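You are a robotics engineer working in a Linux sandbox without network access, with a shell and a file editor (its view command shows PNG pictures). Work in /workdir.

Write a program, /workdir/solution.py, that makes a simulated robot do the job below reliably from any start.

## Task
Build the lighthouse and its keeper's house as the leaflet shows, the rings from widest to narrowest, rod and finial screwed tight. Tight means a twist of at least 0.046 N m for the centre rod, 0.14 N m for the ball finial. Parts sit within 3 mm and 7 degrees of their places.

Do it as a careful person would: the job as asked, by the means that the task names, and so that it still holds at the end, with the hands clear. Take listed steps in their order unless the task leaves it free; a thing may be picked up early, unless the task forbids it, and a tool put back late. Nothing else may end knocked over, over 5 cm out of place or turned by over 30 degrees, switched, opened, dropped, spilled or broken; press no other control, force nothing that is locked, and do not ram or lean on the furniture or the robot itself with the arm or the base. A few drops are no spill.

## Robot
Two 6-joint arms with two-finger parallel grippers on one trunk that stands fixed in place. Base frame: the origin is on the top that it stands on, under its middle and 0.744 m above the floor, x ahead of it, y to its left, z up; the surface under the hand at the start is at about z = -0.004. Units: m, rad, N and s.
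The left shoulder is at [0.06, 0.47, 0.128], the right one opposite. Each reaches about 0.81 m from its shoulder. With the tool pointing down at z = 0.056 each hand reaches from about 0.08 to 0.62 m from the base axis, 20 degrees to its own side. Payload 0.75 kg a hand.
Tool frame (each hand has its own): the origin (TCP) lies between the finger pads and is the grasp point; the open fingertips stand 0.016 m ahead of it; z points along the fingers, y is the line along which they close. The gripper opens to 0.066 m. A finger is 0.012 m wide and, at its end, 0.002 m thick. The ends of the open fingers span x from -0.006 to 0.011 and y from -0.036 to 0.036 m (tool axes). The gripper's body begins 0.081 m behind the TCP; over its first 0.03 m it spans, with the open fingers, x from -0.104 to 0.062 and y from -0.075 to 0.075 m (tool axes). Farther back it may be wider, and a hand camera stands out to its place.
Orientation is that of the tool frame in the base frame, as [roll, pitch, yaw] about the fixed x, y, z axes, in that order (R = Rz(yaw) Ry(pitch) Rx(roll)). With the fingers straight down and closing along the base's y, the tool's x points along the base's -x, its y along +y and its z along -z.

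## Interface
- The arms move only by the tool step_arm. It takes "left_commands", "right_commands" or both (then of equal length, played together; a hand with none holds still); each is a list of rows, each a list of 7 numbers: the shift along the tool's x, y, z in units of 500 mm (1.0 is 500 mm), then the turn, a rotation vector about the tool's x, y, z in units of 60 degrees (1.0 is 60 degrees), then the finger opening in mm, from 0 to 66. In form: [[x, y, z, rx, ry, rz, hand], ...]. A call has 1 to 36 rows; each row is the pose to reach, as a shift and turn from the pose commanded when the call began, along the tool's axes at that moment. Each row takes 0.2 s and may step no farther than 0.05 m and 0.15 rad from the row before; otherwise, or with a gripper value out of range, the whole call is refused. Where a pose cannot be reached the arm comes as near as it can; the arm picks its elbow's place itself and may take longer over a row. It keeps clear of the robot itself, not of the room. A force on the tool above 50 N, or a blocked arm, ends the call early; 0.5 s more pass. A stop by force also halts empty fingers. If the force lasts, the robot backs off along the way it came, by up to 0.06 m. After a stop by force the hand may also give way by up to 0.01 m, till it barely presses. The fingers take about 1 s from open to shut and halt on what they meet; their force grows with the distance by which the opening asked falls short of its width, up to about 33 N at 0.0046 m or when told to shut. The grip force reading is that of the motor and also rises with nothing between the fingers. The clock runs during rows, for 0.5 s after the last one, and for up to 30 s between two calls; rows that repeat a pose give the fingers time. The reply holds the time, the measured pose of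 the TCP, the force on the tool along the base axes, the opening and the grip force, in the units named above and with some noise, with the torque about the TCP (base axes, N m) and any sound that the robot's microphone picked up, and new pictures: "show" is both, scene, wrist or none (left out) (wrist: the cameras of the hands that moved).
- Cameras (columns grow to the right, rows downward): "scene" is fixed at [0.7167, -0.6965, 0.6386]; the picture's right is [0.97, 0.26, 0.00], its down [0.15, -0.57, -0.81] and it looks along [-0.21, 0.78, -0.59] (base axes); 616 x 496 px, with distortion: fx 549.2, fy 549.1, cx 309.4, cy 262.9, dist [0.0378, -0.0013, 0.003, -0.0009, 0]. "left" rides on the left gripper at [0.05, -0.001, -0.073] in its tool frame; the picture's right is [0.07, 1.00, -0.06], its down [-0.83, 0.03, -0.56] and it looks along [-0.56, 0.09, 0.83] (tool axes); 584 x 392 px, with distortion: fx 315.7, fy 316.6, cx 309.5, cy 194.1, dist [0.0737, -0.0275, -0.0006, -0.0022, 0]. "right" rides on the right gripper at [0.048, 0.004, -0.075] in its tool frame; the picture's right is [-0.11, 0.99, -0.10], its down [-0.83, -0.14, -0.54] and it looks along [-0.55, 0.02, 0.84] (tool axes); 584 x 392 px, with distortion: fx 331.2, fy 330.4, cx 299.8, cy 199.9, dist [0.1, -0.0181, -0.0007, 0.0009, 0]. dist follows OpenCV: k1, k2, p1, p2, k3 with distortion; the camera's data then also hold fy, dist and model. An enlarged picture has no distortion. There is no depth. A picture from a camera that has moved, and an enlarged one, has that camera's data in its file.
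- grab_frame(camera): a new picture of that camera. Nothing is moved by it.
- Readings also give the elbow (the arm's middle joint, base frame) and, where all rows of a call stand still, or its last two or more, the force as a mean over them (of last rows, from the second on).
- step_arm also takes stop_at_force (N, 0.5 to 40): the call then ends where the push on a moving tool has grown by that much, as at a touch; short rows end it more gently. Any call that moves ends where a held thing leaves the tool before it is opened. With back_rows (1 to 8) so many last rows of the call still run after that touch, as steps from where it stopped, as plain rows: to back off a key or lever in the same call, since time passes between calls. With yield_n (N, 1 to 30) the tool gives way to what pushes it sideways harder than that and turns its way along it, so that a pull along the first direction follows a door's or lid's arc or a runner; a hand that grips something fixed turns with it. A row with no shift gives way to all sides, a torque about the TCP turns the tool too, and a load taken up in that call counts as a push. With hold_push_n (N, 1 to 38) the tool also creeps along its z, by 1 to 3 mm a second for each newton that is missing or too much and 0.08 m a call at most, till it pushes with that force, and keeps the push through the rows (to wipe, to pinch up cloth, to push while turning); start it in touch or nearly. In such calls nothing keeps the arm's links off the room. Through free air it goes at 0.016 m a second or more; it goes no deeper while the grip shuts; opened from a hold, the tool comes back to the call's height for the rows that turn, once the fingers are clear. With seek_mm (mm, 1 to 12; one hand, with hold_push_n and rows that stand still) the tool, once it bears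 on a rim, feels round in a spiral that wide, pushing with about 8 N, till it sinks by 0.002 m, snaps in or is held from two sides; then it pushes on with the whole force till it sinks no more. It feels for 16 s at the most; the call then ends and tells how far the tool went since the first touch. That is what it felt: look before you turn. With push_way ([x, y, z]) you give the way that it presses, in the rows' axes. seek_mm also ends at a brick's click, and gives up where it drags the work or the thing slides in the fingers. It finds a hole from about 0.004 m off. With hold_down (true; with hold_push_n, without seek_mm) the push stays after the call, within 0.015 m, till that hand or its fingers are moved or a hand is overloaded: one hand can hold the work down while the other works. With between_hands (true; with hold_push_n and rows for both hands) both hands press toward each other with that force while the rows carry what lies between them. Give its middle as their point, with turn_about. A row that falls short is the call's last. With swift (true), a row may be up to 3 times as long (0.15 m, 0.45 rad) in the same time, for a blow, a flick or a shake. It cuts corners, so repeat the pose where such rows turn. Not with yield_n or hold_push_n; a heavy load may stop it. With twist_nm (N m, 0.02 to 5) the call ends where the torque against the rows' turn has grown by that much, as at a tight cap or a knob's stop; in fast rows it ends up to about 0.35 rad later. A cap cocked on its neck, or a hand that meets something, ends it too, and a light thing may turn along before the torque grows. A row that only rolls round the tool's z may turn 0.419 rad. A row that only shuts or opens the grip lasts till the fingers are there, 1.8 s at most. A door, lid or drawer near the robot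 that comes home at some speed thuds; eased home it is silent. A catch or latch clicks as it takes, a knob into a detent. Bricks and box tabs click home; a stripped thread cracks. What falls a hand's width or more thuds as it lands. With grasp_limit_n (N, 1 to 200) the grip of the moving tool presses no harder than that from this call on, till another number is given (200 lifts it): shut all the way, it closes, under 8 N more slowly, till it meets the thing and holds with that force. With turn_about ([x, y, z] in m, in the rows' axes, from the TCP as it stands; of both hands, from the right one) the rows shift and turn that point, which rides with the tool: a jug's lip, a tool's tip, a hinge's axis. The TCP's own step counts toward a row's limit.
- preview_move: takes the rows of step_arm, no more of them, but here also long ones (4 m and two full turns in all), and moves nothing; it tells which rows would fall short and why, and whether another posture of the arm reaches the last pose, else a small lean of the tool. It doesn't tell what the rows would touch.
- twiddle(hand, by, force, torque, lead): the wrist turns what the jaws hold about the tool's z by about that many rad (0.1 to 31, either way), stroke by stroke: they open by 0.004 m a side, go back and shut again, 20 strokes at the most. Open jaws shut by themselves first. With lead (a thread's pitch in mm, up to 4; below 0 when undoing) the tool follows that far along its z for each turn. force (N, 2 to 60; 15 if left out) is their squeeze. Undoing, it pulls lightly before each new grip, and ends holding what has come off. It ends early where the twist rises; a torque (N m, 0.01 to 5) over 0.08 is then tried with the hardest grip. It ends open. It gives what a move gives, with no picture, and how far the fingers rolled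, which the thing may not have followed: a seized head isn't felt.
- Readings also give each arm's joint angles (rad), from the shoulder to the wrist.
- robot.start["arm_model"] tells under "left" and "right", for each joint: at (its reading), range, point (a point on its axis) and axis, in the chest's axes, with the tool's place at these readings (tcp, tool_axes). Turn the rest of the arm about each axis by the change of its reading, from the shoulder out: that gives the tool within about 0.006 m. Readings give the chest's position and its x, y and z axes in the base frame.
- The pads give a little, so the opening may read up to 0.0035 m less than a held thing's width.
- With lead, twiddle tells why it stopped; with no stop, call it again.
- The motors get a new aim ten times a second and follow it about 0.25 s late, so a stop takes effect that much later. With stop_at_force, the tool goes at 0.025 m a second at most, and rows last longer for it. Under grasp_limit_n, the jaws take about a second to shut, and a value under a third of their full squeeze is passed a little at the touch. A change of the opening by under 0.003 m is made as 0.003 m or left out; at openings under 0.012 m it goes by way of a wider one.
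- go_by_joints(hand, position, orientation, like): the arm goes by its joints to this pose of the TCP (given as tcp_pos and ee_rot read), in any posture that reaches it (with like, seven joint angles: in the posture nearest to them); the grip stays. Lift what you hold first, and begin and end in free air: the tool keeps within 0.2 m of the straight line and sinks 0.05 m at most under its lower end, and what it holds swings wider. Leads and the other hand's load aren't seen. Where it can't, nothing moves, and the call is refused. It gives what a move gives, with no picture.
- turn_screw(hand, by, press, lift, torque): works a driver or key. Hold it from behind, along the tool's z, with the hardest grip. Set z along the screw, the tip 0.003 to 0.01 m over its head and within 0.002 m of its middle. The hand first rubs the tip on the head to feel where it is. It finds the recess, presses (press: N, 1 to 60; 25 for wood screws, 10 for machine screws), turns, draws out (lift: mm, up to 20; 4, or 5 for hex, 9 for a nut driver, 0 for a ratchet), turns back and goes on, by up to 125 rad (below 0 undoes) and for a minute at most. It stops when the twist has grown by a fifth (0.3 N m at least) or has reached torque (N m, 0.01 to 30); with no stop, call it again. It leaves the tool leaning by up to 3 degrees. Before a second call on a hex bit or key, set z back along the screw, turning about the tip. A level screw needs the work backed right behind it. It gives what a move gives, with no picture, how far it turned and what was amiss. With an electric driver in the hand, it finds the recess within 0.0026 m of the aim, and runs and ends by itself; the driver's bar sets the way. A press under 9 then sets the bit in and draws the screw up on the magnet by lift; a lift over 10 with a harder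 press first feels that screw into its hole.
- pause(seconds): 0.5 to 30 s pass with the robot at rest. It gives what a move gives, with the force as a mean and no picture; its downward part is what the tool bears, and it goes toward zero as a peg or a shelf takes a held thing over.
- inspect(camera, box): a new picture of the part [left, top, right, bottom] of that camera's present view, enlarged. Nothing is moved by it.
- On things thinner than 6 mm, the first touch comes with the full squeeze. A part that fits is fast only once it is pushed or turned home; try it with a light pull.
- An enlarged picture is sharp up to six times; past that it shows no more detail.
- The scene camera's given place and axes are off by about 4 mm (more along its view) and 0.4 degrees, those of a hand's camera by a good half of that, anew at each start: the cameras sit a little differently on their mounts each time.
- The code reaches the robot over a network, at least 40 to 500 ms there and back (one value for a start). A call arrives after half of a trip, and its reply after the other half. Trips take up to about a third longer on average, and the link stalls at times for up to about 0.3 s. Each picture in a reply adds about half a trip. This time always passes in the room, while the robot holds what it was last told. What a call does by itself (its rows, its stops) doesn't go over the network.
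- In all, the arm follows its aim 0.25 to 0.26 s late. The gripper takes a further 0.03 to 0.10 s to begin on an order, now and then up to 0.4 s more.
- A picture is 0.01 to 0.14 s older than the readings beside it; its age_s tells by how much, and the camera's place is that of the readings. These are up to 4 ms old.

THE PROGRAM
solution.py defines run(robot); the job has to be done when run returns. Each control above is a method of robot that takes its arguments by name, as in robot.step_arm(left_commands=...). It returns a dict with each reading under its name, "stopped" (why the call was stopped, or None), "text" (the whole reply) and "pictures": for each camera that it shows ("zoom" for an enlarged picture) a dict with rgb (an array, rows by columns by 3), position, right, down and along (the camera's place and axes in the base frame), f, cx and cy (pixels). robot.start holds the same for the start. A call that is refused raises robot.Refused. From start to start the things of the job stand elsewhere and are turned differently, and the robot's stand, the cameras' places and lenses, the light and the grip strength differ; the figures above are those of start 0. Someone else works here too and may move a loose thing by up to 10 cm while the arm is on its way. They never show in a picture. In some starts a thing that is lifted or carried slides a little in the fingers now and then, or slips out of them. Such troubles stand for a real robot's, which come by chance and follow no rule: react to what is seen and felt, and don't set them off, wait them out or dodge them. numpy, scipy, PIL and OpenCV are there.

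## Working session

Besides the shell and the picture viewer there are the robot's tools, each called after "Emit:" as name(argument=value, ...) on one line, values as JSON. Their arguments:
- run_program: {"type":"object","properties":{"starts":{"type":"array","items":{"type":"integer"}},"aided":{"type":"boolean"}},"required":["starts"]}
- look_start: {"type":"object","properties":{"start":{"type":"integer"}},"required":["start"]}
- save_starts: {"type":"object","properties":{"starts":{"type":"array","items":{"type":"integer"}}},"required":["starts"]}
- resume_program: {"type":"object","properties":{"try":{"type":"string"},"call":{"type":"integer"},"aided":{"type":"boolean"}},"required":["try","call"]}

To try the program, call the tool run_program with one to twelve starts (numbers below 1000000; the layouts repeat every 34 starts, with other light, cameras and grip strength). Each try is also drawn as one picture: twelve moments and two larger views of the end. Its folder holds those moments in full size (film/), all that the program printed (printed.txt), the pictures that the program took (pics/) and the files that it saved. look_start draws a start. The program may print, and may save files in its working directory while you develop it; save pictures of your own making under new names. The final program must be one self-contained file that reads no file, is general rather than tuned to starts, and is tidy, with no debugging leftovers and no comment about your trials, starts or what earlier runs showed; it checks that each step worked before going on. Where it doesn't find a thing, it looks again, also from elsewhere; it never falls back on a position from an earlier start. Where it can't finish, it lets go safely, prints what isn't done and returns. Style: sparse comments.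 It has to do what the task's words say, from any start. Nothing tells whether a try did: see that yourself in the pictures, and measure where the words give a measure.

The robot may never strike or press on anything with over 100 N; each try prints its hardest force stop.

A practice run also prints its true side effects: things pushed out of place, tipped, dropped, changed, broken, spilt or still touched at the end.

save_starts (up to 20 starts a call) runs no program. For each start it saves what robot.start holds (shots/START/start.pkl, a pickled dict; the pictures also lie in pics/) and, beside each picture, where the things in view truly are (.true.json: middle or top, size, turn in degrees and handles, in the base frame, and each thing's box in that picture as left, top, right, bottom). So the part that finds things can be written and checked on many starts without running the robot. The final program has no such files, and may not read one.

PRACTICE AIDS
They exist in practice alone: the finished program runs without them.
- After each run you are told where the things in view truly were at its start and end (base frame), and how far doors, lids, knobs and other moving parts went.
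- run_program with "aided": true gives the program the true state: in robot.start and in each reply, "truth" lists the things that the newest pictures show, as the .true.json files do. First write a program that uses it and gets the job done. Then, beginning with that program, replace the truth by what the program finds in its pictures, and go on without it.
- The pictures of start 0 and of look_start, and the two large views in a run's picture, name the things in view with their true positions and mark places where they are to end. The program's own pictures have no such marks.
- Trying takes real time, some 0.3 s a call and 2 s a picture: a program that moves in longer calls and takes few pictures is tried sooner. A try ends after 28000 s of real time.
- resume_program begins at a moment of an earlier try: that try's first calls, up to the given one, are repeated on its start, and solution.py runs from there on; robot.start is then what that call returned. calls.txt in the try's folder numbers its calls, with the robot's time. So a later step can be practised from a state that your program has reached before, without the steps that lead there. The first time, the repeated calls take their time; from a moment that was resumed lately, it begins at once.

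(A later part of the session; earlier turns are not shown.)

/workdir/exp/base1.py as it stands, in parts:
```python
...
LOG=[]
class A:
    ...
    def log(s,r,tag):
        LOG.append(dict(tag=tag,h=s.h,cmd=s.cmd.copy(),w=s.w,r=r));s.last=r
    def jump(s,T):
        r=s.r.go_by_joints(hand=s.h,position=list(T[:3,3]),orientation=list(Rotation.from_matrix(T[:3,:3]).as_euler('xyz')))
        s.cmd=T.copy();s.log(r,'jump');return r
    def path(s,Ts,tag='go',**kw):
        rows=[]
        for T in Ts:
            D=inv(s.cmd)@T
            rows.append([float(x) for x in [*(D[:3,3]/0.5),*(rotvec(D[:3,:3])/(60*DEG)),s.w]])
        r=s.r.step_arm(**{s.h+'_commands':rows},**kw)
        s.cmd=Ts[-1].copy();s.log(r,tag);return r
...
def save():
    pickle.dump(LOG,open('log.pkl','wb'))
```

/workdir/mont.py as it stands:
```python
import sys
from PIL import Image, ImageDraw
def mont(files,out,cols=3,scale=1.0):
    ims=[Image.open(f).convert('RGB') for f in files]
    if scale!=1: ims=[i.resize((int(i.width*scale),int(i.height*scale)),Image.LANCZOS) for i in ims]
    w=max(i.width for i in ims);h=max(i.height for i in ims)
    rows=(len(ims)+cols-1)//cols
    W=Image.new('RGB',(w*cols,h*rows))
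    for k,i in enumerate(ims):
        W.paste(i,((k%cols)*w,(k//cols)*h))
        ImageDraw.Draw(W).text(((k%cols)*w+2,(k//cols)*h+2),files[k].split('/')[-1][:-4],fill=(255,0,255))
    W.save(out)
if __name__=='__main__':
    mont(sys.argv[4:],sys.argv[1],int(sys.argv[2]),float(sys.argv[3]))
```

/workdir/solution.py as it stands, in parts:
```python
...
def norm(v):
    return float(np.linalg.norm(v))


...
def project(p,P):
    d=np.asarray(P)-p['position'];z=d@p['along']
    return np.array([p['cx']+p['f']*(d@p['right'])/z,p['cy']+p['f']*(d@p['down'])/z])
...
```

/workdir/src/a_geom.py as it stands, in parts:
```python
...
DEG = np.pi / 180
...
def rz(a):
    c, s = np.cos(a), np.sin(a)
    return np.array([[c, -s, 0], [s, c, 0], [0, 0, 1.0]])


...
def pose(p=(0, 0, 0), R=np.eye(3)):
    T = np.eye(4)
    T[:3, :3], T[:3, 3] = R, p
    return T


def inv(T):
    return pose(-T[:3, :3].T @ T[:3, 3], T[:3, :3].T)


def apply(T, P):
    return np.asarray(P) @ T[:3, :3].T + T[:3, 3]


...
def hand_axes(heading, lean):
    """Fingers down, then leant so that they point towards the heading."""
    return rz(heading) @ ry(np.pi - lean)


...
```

View /workdir/v/a.png

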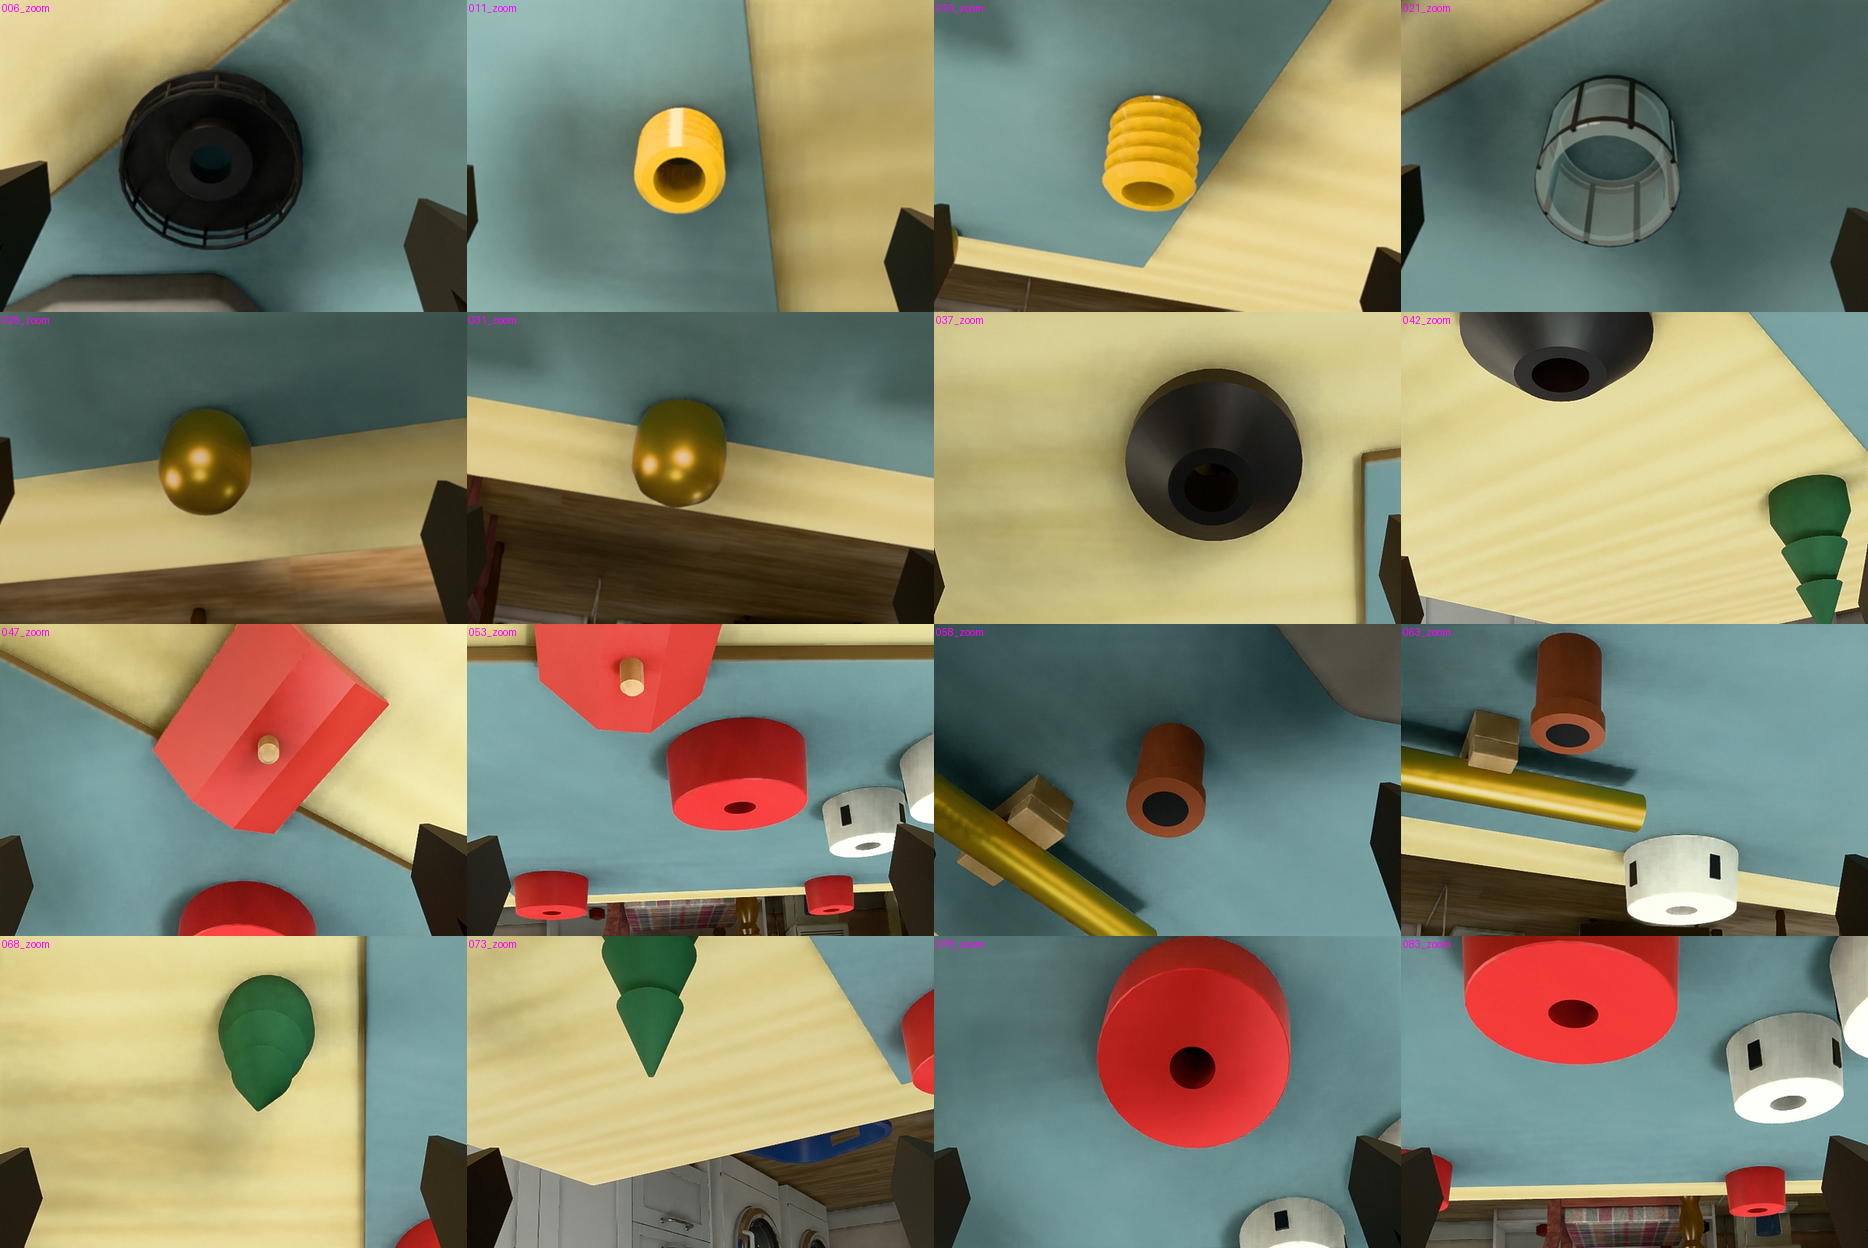

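View /workdir/v/b.png

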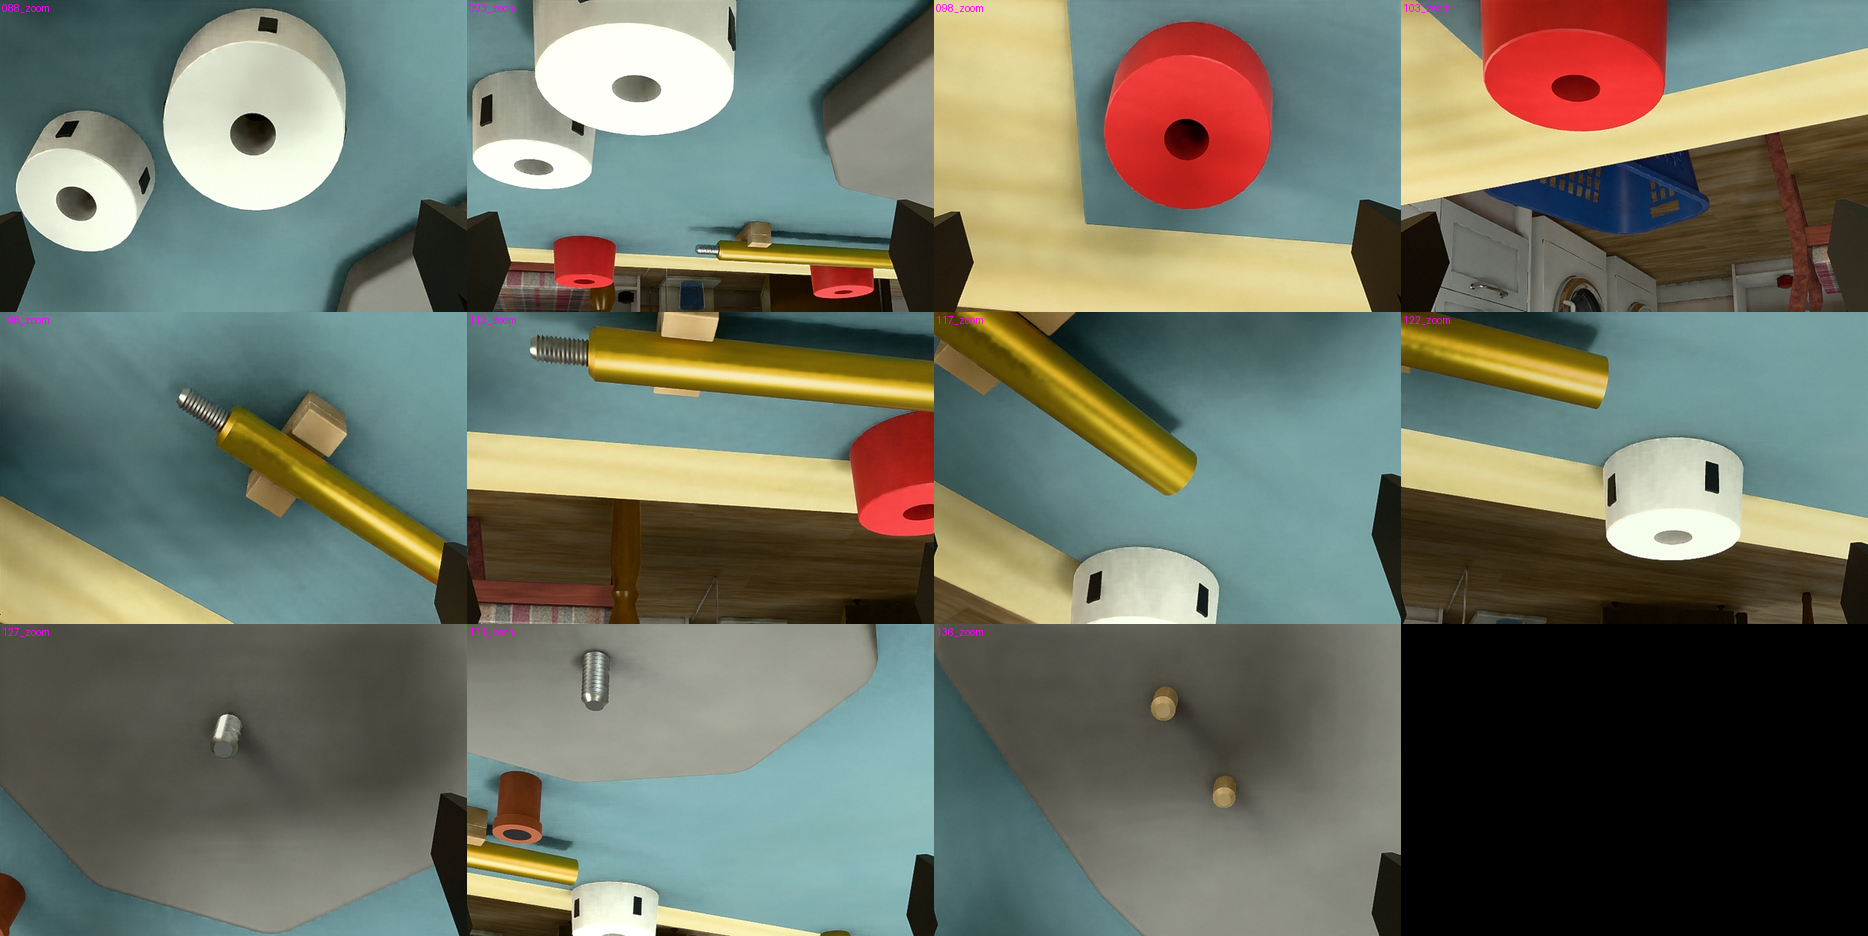

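```bash
cd /workdir
cat src/a_geom.py exp/base1.py > solution.py; cat >> solution.py <<'EOF'
def run(robot):
    t0=time.time()
    arms={h:A(robot,h) for h in ('left','right')}
    for h,a in arms.items():
        sg=1 if h=='left' else -1
        a.jump(pose([0.28,0.5*sg,0.33],hand_axes(0,0.3)))
    r=robot.grab_frame(camera='scene');a.log(r,'full');p=r['pictures']['scene']
    for i in range(2):
        for j in range(2):
            b=[i*296,j*238,i*296+320,j*238+258]
            a.log(robot.inspect(camera='scene',box=b),'tile')
    for t in r.get('truth',[]):
        if t['name']=='tower ring' and round(t['size'][0]*1000)%3==0: continue
        b=np.array(t['box']);uv=(b[:2]+b[2:])/2;w=max(51,(b[2]-b[0])/2+8,((b[3]-b[1])/2+8)*1.24)
        uv=np.clip(uv,[w,w/1.24],[616-w,496-w/1.24])
        a.log(robot.inspect(camera='scene',box=[int(uv[0]-w),int(uv[1]-w/1.24),int(uv[0]+w),int(uv[1]+w/1.24)]),'zoom '+t['name'])
    for e in LOG:
        for q in e['r']['pictures'].values(): q.pop('rgb')
    print(round(t0),round(time.time()-t0))
    save()
EOF
```

```text
(no output)
```

Emit:
run_program(starts=[34,38,41,46], aided=true)

```text
start 34: the program crashed; ended at 5 s after 7 calls; force stops 0; side effects: none; picture: runs/006_start34/film.png
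truly, at the start (base frame, m): rock base middle [0.398, 0.112, 0.016], turned 97.0 degrees; tower ring middle [0.375, -0.163, 0.013], turned -51.0 degrees; tower ring middle [0.573, -0.151, 0.013], turned -157.0 degrees; tower ring middle [0.382, 0.258, 0.013], turned 54.0 degrees; tower ring middle [0.574, 0.327, 0.013], turned -168.0 degrees; tower ring middle [0.419, -0.226, 0.013], turned -28.0 degrees; tower ring middle [0.578, 0.197, 0.013], turned 25.0 degrees; tower ring middle [0.542, 0.488, 0.013], turned -9.0 degrees; gallery middle [0.359, -0.249, 0.01], turned -119.0 degrees; beacon lens middle [0.572, 0.112, 0.011], turned 180.0 degrees; lamp glazing middle [0.301, 0.366, 0.016], turned -164.0 degrees; tower roof middle [0.491, -0.298, 0.004], turned -111.0 degrees; keeper house middle [0.304, 0.441, 0.02], turned 170.0 degrees; house roof middle [0.391, -0.08, 0.015], turned 161.0 degrees; chimney middle [0.433, 0.543, 0.006], turned 27.0 degrees; toy spruce middle [0.57, -0.004, 0.03], turned -85.0 degrees
truly, at the end (base frame, m): rock base middle [0.398, 0.112, 0.016], turned 97.0 degrees; tower ring middle [0.375, -0.163, 0.013], turned -51.0 degrees; tower ring middle [0.573, -0.151, 0.013], turned -157.0 degrees; tower ring middle [0.382, 0.258, 0.013], turned 54.0 degrees; tower ring middle [0.574, 0.327, 0.013], turned -168.0 degrees; tower ring middle [0.419, -0.226, 0.013], turned -28.0 degrees; tower ring middle [0.578, 0.197, 0.013], turned 25.0 degrees; tower ring middle [0.542, 0.488, 0.013], turned -9.0 degrees; gallery middle [0.359, -0.249, 0.01], turned -119.0 degrees; beacon lens middle [0.572, 0.112, 0.011], turned 180.0 degrees; lamp glazing middle [0.301, 0.366, 0.016], turned -164.0 degrees; tower roof middle [0.491, -0.298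, 0.004], turned -111.0 degrees; keeper house middle [0.304, 0.441, 0.02], turned 170.0 degrees; house roof middle [0.391, -0.08, 0.015], turned 161.0 degrees; chimney middle [0.433, 0.543, 0.006], turned 27.0 degrees; toy spruce middle [0.57, -0.004, 0.03], turned -85.0 degrees
Traceback (most recent call last):
  File "solution.py", line 187, in run
    b=np.array(t['box']);uv=(b[:2]+b[2:])/2;w=max(51,(b[2]-b[0])/2+8,((b[3]-b[1])/2+8)*1.24)
               ~^^^^^^^
KeyError: 'box'

start 38: the program crashed; ended at 5 s after 7 calls; force stops 0; side effects: none; picture: runs/006_start38/film.png
truly, at the start (base frame, m): rock base middle [0.429, -0.05, 0.012], turned 79.0 degrees; tower ring middle [0.441, 0.122, 0.009], turned -100.0 degrees; tower ring middle [0.415, -0.379, 0.009], turned 153.0 degrees; tower ring middle [0.504, -0.23, 0.009], turned 99.0 degrees; tower ring middle [0.654, 0.013, 0.009], turned 109.0 degrees; tower ring middle [0.459, -0.426, 0.009], turned 139.0 degrees; tower ring middle [0.618, -0.263, 0.009], turned 94.0 degrees; tower ring middle [0.488, 0.239, 0.009], turned -19.0 degrees; gallery middle [0.407, -0.259, 0.006], turned 127.0 degrees; beacon lens middle [0.489, 0.168, 0.007], turned 145.0 degrees; lamp glazing middle [0.394, 0.19, 0.012], turned -23.0 degrees; tower roof middle [0.515, -0.309, 0.006], turned -86.0 degrees; keeper house middle [0.359, 0.255, 0.014], turned 5.0 degrees; house roof middle [0.311, -0.412, 0.009], turned -17.0 degrees; chimney middle [0.553, 0.003, 0.007], turned 172.0 degrees; toy spruce middle [0.629, -0.312, 0.027], turned -10.0 degrees
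truly, at the end (base frame, m): rock base middle [0.429, -0.05, 0.012], turned 79.0 degrees; tower ring middle [0.441, 0.122, 0.009], turned -100.0 degrees; tower ring middle [0.415, -0.379, 0.009], turned 153.0 degrees; tower ring middle [0.504, -0.23, 0.009], turned 99.0 degrees; tower ring middle [0.654, 0.013, 0.009], turned 109.0 degrees; tower ring middle [0.459, -0.426, 0.009], turned 139.0 degrees; tower ring middle [0.618, -0.263, 0.009], turned 94.0 degrees; tower ring middle [0.488, 0.239, 0.009], turned -19.0 degrees; gallery middle [0.407, -0.259, 0.006], turned 127.0 degrees; beacon lens middle [0.489, 0.168, 0.007], turned 145.0 degrees; lamp glazing middle [0.394, 0.19, 0.012], turned -23.0 degrees; tower roof middle [0.515, -0.309, 0.006], turned -86.0 degrees; keeper house middle [0.359, 0.255, 0.014], turned 5.0 degrees; house roof middle [0.311, -0.412, 0.009], turned -17.0 degrees; chimney middle [0.553, 0.003, 0.007], turned 172.0 degrees; toy spruce middle [0.629, -0.312, 0.027], turned -10.0 degrees
Traceback (most recent call last):
  File "solution.py", line 187, in run
    b=np.array(t['box']);uv=(b[:2]+b[2:])/2;w=max(51,(b[2]-b[0])/2+8,((b[3]-b[1])/2+8)*1.24)
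               ~^^^^^^^
KeyError: 'box'

start 41: the program crashed; ended at 6 s after 7 calls; force stops 0; side effects: none; picture: runs/006_start41/film.png
truly, at the start (base frame, m): rock base middle [0.414, 0.036, 0.016], turned 92.0 degrees; tower ring middle [0.526, -0.08, 0.013], turned -15.0 degrees; tower ring middle [0.576, 0.249, 0.013], turned -147.0 degrees; tower ring middle [0.339, -0.312, 0.007], turned -147.0 degrees; tower ring middle [0.643, -0.226, 0.013], turned 38.0 degrees; tower ring middle [0.614, -0.069, 0.013], turned -105.0 degrees; tower ring middle [0.641, -0.134, 0.013], turned -68.0 degrees; tower ring middle [0.268, 0.49, 0.007], turned 180.0 degrees; gallery middle [0.404, -0.181, 0.01], turned 22.0 degrees; beacon lens middle [0.489, 0.379, 0.012], turned 56.0 degrees; lamp glazing middle [0.3, 0.311, 0.016], turned 54.0 degrees; tower roof middle [0.317, 0.216, 0.01], turned 35.0 degrees; keeper house middle [0.305, 0.421, 0.021], turned 86.0 degrees; house roof middle [0.453, -0.257, 0.016], turned 55.0 degrees; chimney middle [0.394, 0.358, 0.012], turned 144.0 degrees; toy spruce middle [0.499, -0.191, 0.031], turned 66.0 degrees
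truly, at the end (base frame, m): rock base middle [0.414, 0.036, 0.016], turned 92.0 degrees; tower ring middle [0.526, -0.08, 0.013], turned -15.0 degrees; tower ring middle [0.576, 0.249, 0.013], turned -147.0 degrees; tower ring middle [0.339, -0.312, 0.007], turned -147.0 degrees; tower ring middle [0.643, -0.226, 0.013], turned 38.0 degrees; tower ring middle [0.614, -0.069, 0.013], turned -105.0 degrees; tower ring middle [0.641, -0.134, 0.013], turned -68.0 degrees; tower ring middle [0.268, 0.49, 0.007], turned 180.0 degrees; gallery middle [0.404, -0.181, 0.01], turned 22.0 degrees; beacon lens middle [0.489, 0.379, 0.012], turned 56.0 degrees; lamp glazing middle [0.3, 0.311, 0.016], turned 54.0 degrees; tower roof middle [0.317, 0.216, 0.01], turned 35.0 degrees; keeper house middle [0.305, 0.421, 0.021], turned 86.0 degrees; house roof middle [0.453, -0.257, 0.016], turned 55.0 degrees; chimney middle [0.394, 0.358, 0.012], turned 144.0 degrees; toy spruce middle [0.499, -0.191, 0.031], turned 66.0 degrees
Traceback (most recent call last):
  File "solution.py", line 187, in run
    b=np.array(t['box']);uv=(b[:2]+b[2:])/2;w=max(51,(b[2]-b[0])/2+8,((b[3]-b[1])/2+8)*1.24)
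               ~^^^^^^^
KeyError: 'box'

start 46: the program crashed; ended at 5 s after 7 calls; force stops 0; side effects: none; picture: runs/006_start46/film.png
truly, at the start (base frame, m): rock base middle [0.451, 0.069, 0.014], turned 115.0 degrees; tower ring middle [0.59, -0.343, 0.008], turned -67.0 degrees; tower ring middle [0.388, 0.211, 0.011], turned 180.0 degrees; tower ring middle [0.354, 0.398, 0.011], turned 89.0 degrees; tower ring middle [0.596, -0.147, 0.011], turned 0.0 degrees; tower ring middle [0.423, -0.2, 0.011], turned 96.0 degrees; tower ring middle [0.701, -0.105, 0.008], turned -7.0 degrees; tower ring middle [0.361, 0.288, 0.011], turned -107.0 degrees; gallery middle [0.443, -0.262, 0.008], turned 25.0 degrees; beacon lens middle [0.656, 0.009, 0.01], turned -104.0 degrees; lamp glazing middle [0.44, 0.445, 0.014], turned -30.0 degrees; tower roof middle [0.714, -0.183, 0.006], turned -110.0 degrees; keeper house middle [0.256, 0.306, 0.013], turned 143.0 degrees; house roof middle [0.439, -0.124, 0.013], turned 116.0 degrees; chimney middle [0.55, 0.368, 0.01], turned 146.0 degrees; toy spruce middle [0.629, -0.243, 0.028], turned -45.0 degrees
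truly, at the end (base frame, m): rock base middle [0.451, 0.069, 0.014], turned 115.0 degrees; tower ring middle [0.59, -0.343, 0.008], turned -67.0 degrees; tower ring middle [0.388, 0.211, 0.011], turned 180.0 degrees; tower ring middle [0.354, 0.398, 0.011], turned 89.0 degrees; tower ring middle [0.596, -0.147, 0.011], turned 0.0 degrees; tower ring middle [0.423, -0.2, 0.011], turned 96.0 degrees; tower ring middle [0.701, -0.105, 0.008], turned -7.0 degrees; tower ring middle [0.361, 0.288, 0.011], turned -107.0 degrees; gallery middle [0.443, -0.262, 0.008], turned 25.0 degrees; beacon lens middle [0.656, 0.009, 0.01], turned -104.0 degrees; lamp glazing middle [0.44, 0.445, 0.014], turned -30.0 degrees; tower roof middle [0.714, -0.183, 0.006], turned -110.0 degrees; keeper house middle [0.256, 0.306, 0.013], turned 143.0 degrees; house roof middle [0.439, -0.124, 0.013], turned 116.0 degrees; chimney middle [0.55, 0.368, 0.01], turned 146.0 degrees; toy spruce middle [0.629, -0.243, 0.028], turned -45.0 degrees
Traceback (most recent call last):
  File "solution.py", line 187, in run
    b=np.array(t['box']);uv=(b[:2]+b[2:])/2;w=max(51,(b[2]-b[0])/2+8,((b[3]-b[1])/2+8)*1.24)
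               ~^^^^^^^
KeyError: 'box'
```

```bash
cd /workdir; ls runs; df -h . | tail -1
```

```text
003_start2
004_start2
005_start2
006_start34
006_start38
006_start41
006_start46
/dev/vda        252G  1.6G   80G   2% /
```

```bash
cd /workdir; python3 - <<'EOF'
s=open('solution.py').read()
s=s.replace("b=np.array(t['box']);uv=(b[:2]+b[2:])/2;w=max(51,(b[2]-b[0])/2+8,((b[3]-b[1])/2+8)*1.24)","uv=project(p,t['centre']);w=max(51,max(t['size'])*0.55*p['f']/norm(p['position']-t['centre'])+8)")
open('solution.py','w').write(s)
EOF
python3 -c "
import json
for s in (34,38): print(json.load(open(f'runs/006_start{s}/pics/003_scene.json')))
print(json.load(open('shots/4/pics/000_scene.json')))"
```

```text
{'position': [1.0287, 0.8011, 0.6632], 'right': [-0.7373, 0.6756, 0.0], 'down': [0.3739, 0.408, -0.8329], 'along': [-0.5627, -0.6141, -0.5534], 'f': 653.3, 'cx': 300.4, 'cy': 240.6, 'fy': 652.1, 'dist': [-0.0081, 0.0023, -0.0001, 0.0, 0], 'model': 'radial', 'age_s': 0.096}
{'position': [1.118, 0.2808, 0.9032], 'right': [-0.4374, 0.8993, 0.0], 'down': [0.6792, 0.3303, -0.6555], 'along': [-0.5895, -0.2867, -0.7552], 'f': 682.2, 'cx': 315.5, 'cy': 237.5, 'fy': 681.0, 'dist': [0.0423, -0.0003, 0.0004, -0.001, 0], 'model': 'radial', 'age_s': 0.089}
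{'position': [1.0515, 0.3343, 0.9207], 'right': [-0.5316, 0.847, 0.0], 'down': [0.6517, 0.409, -0.6387], 'along': [-0.541, -0.3395, -0.7695], 'f': 695.9, 'cx': 313.4, 'cy': 233.1, 'fy': 695.9, 'dist': [0.0063, -0.0051, 0.0003, 0.0005, 0], 'model': 'radial', 'age_s': 0.034}
```

Emit:
run_program(starts=[34,38,46], aided=true)

```text
start 34: the program ran to its end; ended at 6 s after 16 calls; force stops 0; side effects: none; picture: runs/007_start34/film.png
truly, at the start (base frame, m): rock base middle [0.398, 0.112, 0.016], turned 97.0 degrees; tower ring middle [0.375, -0.163, 0.013], turned -51.0 degrees; tower ring middle [0.573, -0.151, 0.013], turned -157.0 degrees; tower ring middle [0.382, 0.258, 0.013], turned 54.0 degrees; tower ring middle [0.574, 0.327, 0.013], turned -168.0 degrees; tower ring middle [0.419, -0.226, 0.013], turned -28.0 degrees; tower ring middle [0.578, 0.197, 0.013], turned 25.0 degrees; tower ring middle [0.542, 0.488, 0.013], turned -9.0 degrees; gallery middle [0.359, -0.249, 0.01], turned -119.0 degrees; beacon lens middle [0.572, 0.112, 0.011], turned 180.0 degrees; lamp glazing middle [0.301, 0.366, 0.016], turned -164.0 degrees; tower roof middle [0.491, -0.298, 0.004], turned -111.0 degrees; keeper house middle [0.304, 0.441, 0.02], turned 170.0 degrees; house roof middle [0.391, -0.08, 0.015], turned 161.0 degrees; chimney middle [0.433, 0.543, 0.006], turned 27.0 degrees; toy spruce middle [0.57, -0.004, 0.03], turned -85.0 degrees
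truly, at the end (base frame, m): rock base middle [0.398, 0.112, 0.016], turned 97.0 degrees; tower ring middle [0.375, -0.163, 0.013], turned -51.0 degrees; tower ring middle [0.573, -0.151, 0.013], turned -157.0 degrees; tower ring middle [0.382, 0.258, 0.013], turned 54.0 degrees; tower ring middle [0.574, 0.327, 0.013], turned -168.0 degrees; tower ring middle [0.419, -0.226, 0.013], turned -28.0 degrees; tower ring middle [0.578, 0.197, 0.013], turned 25.0 degrees; tower ring middle [0.542, 0.488, 0.013], turned -9.0 degrees; gallery middle [0.359, -0.249, 0.01], turned -119.0 degrees; beacon lens middle [0.572, 0.112, 0.011], turned 180.0 degrees; lamp glazing middle [0.301, 0.366, 0.016], turned -164.0 degrees; tower roof middle [0.491, -0.298, 0.004], turned -111.0 degrees; keeper house middle [0.304, 0.441, 0.02], turned 170.0 degrees; house roof middle [0.391, -0.08, 0.015], turned 161.0 degrees; chimney middle [0.433, 0.543, 0.006], turned 27.0 degrees; toy spruce middle [0.57, -0.004, 0.03], turned -85.0 degrees
1799039557 10

start 38: the program ran to its end; ended at 7 s after 19 calls; force stops 0; side effects: none; picture: runs/007_start38/film.png
truly, at the start (base frame, m): rock base middle [0.429, -0.05, 0.012], turned 79.0 degrees; tower ring middle [0.441, 0.122, 0.009], turned -100.0 degrees; tower ring middle [0.415, -0.379, 0.009], turned 153.0 degrees; tower ring middle [0.504, -0.23, 0.009], turned 99.0 degrees; tower ring middle [0.654, 0.013, 0.009], turned 109.0 degrees; tower ring middle [0.459, -0.426, 0.009], turned 139.0 degrees; tower ring middle [0.618, -0.263, 0.009], turned 94.0 degrees; tower ring middle [0.488, 0.239, 0.009], turned -19.0 degrees; gallery middle [0.407, -0.259, 0.006], turned 127.0 degrees; beacon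 lens middle [0.489, 0.168, 0.007], turned 145.0 degrees; lamp glazing middle [0.394, 0.19, 0.012], turned -23.0 degrees; tower roof middle [0.515, -0.309, 0.006], turned -86.0 degrees; keeper house middle [0.359, 0.255, 0.014], turned 5.0 degrees; house roof middle [0.311, -0.412, 0.009], turned -17.0 degrees; chimney middle [0.553, 0.003, 0.007], turned 172.0 degrees; toy spruce middle [0.629, -0.312, 0.027], turned -10.0 degrees
truly, at the end (base frame, m): rock base middle [0.429, -0.05, 0.012], turned 79.0 degrees; tower ring middle [0.441, 0.122, 0.009], turned -100.0 degrees; tower ring middle [0.415, -0.379, 0.009], turned 153.0 degrees; tower ring middle [0.504, -0.23, 0.009], turned 99.0 degrees; tower ring middle [0.654, 0.013, 0.009], turned 109.0 degrees; tower ring middle [0.459, -0.426, 0.009], turned 139.0 degrees; tower ring middle [0.618, -0.263, 0.009], turned 94.0 degrees; tower ring middle [0.488, 0.239, 0.009], turned -19.0 degrees; gallery middle [0.407, -0.259, 0.006], turned 127.0 degrees; beacon lens middle [0.489, 0.168, 0.007], turned 145.0 degrees; lamp glazing middle [0.394, 0.19, 0.012], turned -23.0 degrees; tower roof middle [0.515, -0.309, 0.006], turned -86.0 degrees; keeper house middle [0.359, 0.255, 0.014], turned 5.0 degrees; house roof middle [0.311, -0.412, 0.009], turned -17.0 degrees; chimney middle [0.553, 0.003, 0.007], turned 172.0 degrees; toy spruce middle [0.629, -0.312, 0.027], turned -10.0 degrees
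1799039552 11

start 46: the program ran to its end; ended at 9 s after 23 calls; force stops 0; side effects: none; picture: runs/007_start46/film.png
truly, at the start (base frame, m): rock base middle [0.451, 0.069, 0.014], turned 115.0 degrees; tower ring middle [0.59, -0.343, 0.008], turned -67.0 degrees; tower ring middle [0.388, 0.211, 0.011], turned 180.0 degrees; tower ring middle [0.354, 0.398, 0.011], turned 89.0 degrees; tower ring middle [0.596, -0.147, 0.011], turned 0.0 degrees; tower ring middle [0.423, -0.2, 0.011], turned 96.0 degrees; tower ring middle [0.701, -0.105, 0.008], turned -7.0 degrees; tower ring middle [0.361, 0.288, 0.011], turned -107.0 degrees; gallery middle [0.443, -0.262, 0.008], turned 25.0 degrees; beacon lens middle [0.656, 0.009, 0.01], turned -104.0 degrees; lamp glazing middle [0.44, 0.445, 0.014], turned -30.0 degrees; tower roof middle [0.714, -0.183, 0.006], turned -110.0 degrees; keeper house middle [0.256, 0.306, 0.013], turned 143.0 degrees; house roof middle [0.439, -0.124, 0.013], turned 116.0 degrees; chimney middle [0.55, 0.368, 0.01], turned 146.0 degrees; toy spruce middle [0.629, -0.243, 0.028], turned -45.0 degrees
truly, at the end (base frame, m): rock base middle [0.451, 0.069, 0.014], turned 115.0 degrees; tower ring middle [0.59, -0.343, 0.008], turned -67.0 degrees; tower ring middle [0.388, 0.211, 0.011], turned 180.0 degrees; tower ring middle [0.354, 0.398, 0.011], turned 89.0 degrees; tower ring middle [0.596, -0.147, 0.011], turned 0.0 degrees; tower ring middle [0.423, -0.2, 0.011], turned 96.0 degrees; tower ring middle [0.701, -0.105, 0.008], turned -7.0 degrees; tower ring middle [0.361, 0.288, 0.011], turned -107.0 degrees; gallery middle [0.443, -0.262, 0.008], turned 25.0 degrees; beacon lens middle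 [0.656, 0.009, 0.01], turned -104.0 degrees; lamp glazing middle [0.44, 0.445, 0.014], turned -30.0 degrees; tower roof middle [0.714, -0.183, 0.006], turned -110.0 degrees; keeper house middle [0.256, 0.306, 0.013], turned 143.0 degrees; house roof middle [0.439, -0.124, 0.013], turned 116.0 degrees; chimney middle [0.55, 0.368, 0.01], turned 146.0 degrees; toy spruce middle [0.629, -0.243, 0.028], turned -45.0 degrees
1799039557 14
```

```bash
cd /workdir; ls runs/007_start34/pics | wc -l
```

```text
34
```

```bash
cd /workdir; python3 mont.py v/a.png 5 0.6 $(ls runs/007_start46/pics/*zoom.png | tail -n +5)
```

```text
(no output)
```

View /workdir/v/a.png

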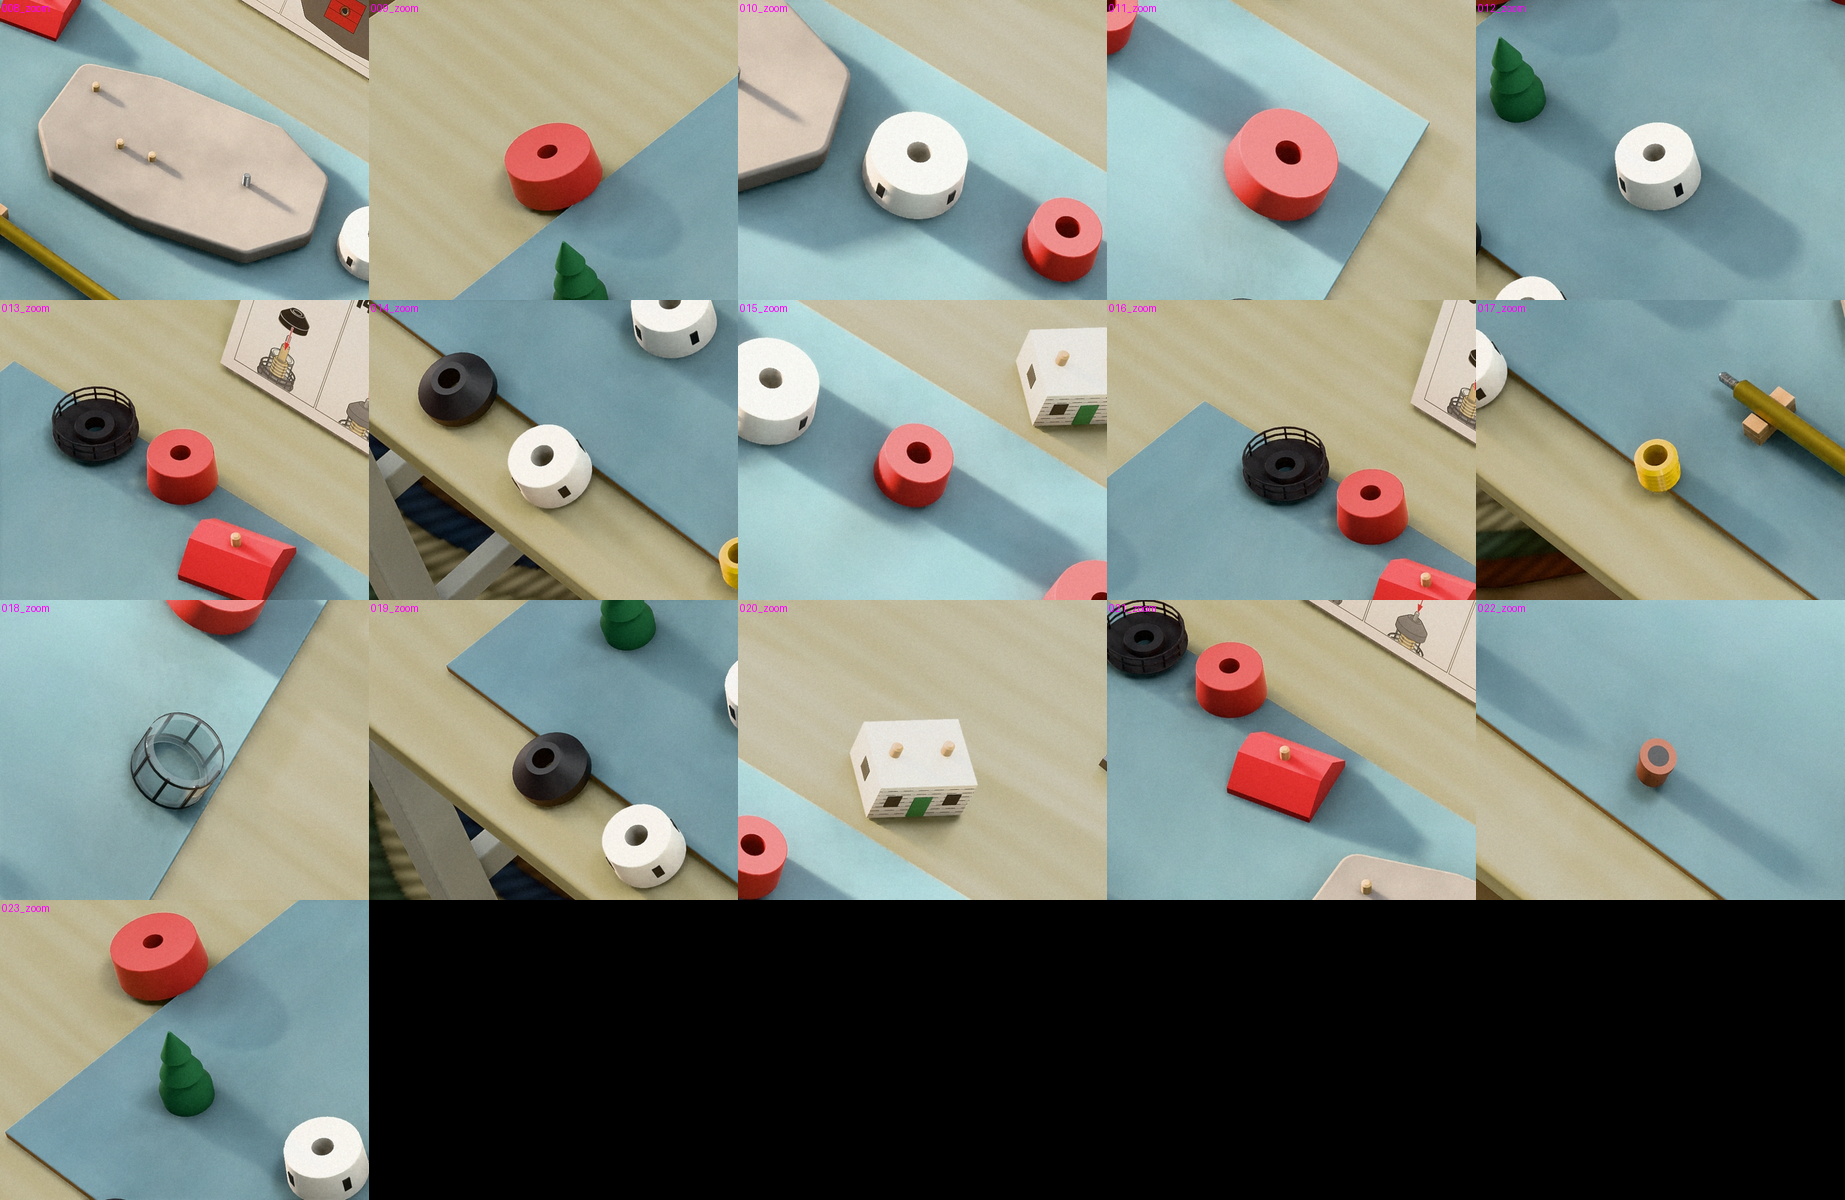

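```bash
cd /workdir; cat > truth.py <<'EOF'
import json,numpy as np
NAMES=['rock']+[f'ring{i}' for i in range(7)]+['gallery','lens','glazing','cap','house','roof','chimney','spruce']
def truth(s):
    T=json.load(open(f'/workdir/shots/{s%34}/pics/000_scene.true.json'))['things']
    return dict(zip(NAMES,T))
def scale(s):
    t=truth(s);return (t['rock']['size'][0]+t['rock']['size'][1]*0.556)/(0.228+0.1268*0.556)
EOF
python3 -c "
from truth import *
np.set_printoptions(precision=2,suppress=True,linewidth=200)
print([round(scale(s),3) for s in range(34)])
for n in NAMES:
    A=np.array([np.array(truth(s)[n]['size'])/scale(s)*1000 for s in range(34) if truth(s)[n]['tilt']==0])
    print(n,truth(0)[n]['name'],A.mean(0),A.std(0),[(s,truth(s)[n]['tilt']) for s in range(34) if truth(s)[n]['tilt']])
print([round(truth(s)['rock']['foot_top_z'][0]-min(t['foot_top_z'][0] for t in truth(s).values()),3) for s in range(34)])
"
python3 - <<'EOF'
exec(open('/workdir/src/a_geom.py').read())
import json,sys
sys.path.insert(0,'/workdir')
from truth import *
np.set_printoptions(precision=1,suppress=True,linewidth=200)
def bp(f,u,v,z):
    j=json.load(open(f));d=np.array(j['along'])+np.array(j['right'])*(u-j['cx'])/j['f']+np.array(j['down'])*(v-j['cy'])/j['f']
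    p=np.array(j['position']);return (p+d*(z-p[2])/d[2])
t=truth(2)['rock'];s=scale(2);T=pose([*t['centre'][:2],0.005],rz(t['yaw']*DEG))
f='/workdir/runs/003_start2/pics/009_zoom.json'
for u,v in [(792,73),(667,140),(660,205),(783,303),(972,403),(1118,398),(1188,325),(1133,233),(925,117)]:
    print(apply(inv(T),bp(f,u-616,v,0.005+0.018*s))/s*1000)
for u,v,z in [(798,98,.026),(805,187,.026),(856,216,.026),(1021,279,.0285)]:
    print('peg',apply(inv(T),bp(f,u-616,v,0.005+z*s))/s*1000)
EOF
```

```text
[0.975, 0.983, 0.975, 0.983, 1.021, 1.04, 1.0, 1.029, 0.992, 1.035, 1.017, 0.983, 0.987, 0.978, 0.964, 0.978, 0.987, 0.964, 1.017, 1.004, 0.983, 1.004, 1.026, 1.0, 1.04, 1.004, 1.021, 1.014, 0.961, 1.0, 1.035, 1.009, 1.023, 1.026]
rock rock base [227.99 126.81  28.8 ] [0.15 0.26 0.29] []
ring0 tower ring [55.78 55.78 23.14] [0.25 0.25 0.31] [(9, 9), (12, 6), (15, 8), (21, 9), (25, 8), (28, 10)]
ring1 tower ring [52.76 52.76 23.14] [0.28 0.28 0.31] [(24, 10)]
ring2 tower ring [49.67 49.67 23.13] [0.31 0.31 0.3 ] [(25, 10), (32, 8)]
ring3 tower ring [46.56 46.56 23.14] [0.31 0.31 0.3 ] [(29, 8)]
ring4 tower ring [43.47 43.47 23.14] [0.32 0.32 0.3 ] [(21, 10)]
ring5 tower ring [40.31 40.31 23.16] [0.32 0.32 0.31] [(5, 13), (12, 9), (14, 10), (17, 9), (25, 15)]
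ring6 tower ring [37.26 37.26 23.12] [0.29 0.29 0.3 ] [(1, 11), (13, 10)]
gallery gallery [53.88 53.88 17.35] [0.24 0.24 0.26] []
lens beacon lens [21.66 20.58 20.24] [0.29 0.27 0.28] [(28, 21)]
glazing lamp glazing [34.18 34.18 28.79] [0.29 0.29 0.29] [(8, 11), (9, 11), (11, 14), (19, 11)]
cap tower roof [42.29 40.2  17.36] [0.31 0.3  0.26] [(1, 14), (12, 10)]
house keeper house [49.92 40.36 38.53] [0.21 0.31 0.3 ] [(4, 7), (8, 7), (13, 7)]
roof house roof [53.9  47.95 27.87] [0.23 0.23 0.28] [(1, 5), (2, 6), (4, 6), (10, 7), (16, 6), (22, 7), (29, 6)]
chimney chimney [15.74 15.74 20.22] [0.31 0.31 0.29] [(22, 87)]
spruce toy spruce [30.77 30.77 57.75] [0.28 0.28 0.26] []
[0.006, 0.007, 0.006, 0.005, 0.006, 0.007, 0.006, 0.005, 0.007, 0.007, 0.006, 0.007, 0.007, 0.006, 0.006, 0.007, 0.006, 0.007, 0.006, 0.007, 0.006, 0.008, 0.01, 0.006, 0.006, 0.007, 0.006, 0.006, 0.007, 0.007, 0.0, 0.006, 0.007, 0.006]
[-103.5   46.2   18. ]
[-109.   -21.1   18. ]
[-81.7 -52.5  18. ]
[ -6.8 -63.   18. ]
[ 80.3 -57.4  18. ]
[116.9 -19.6  18. ]
[110.9  29.7  18. ]
[62.9 58.7 18. ]
[-43.9  60.5  18. ]
peg [-82.7  27.2  26. ]
peg [-41.4 -13.5  26. ]
peg [-15.  -13.4  26. ]
peg [56.7 -1.9 28.5]
```

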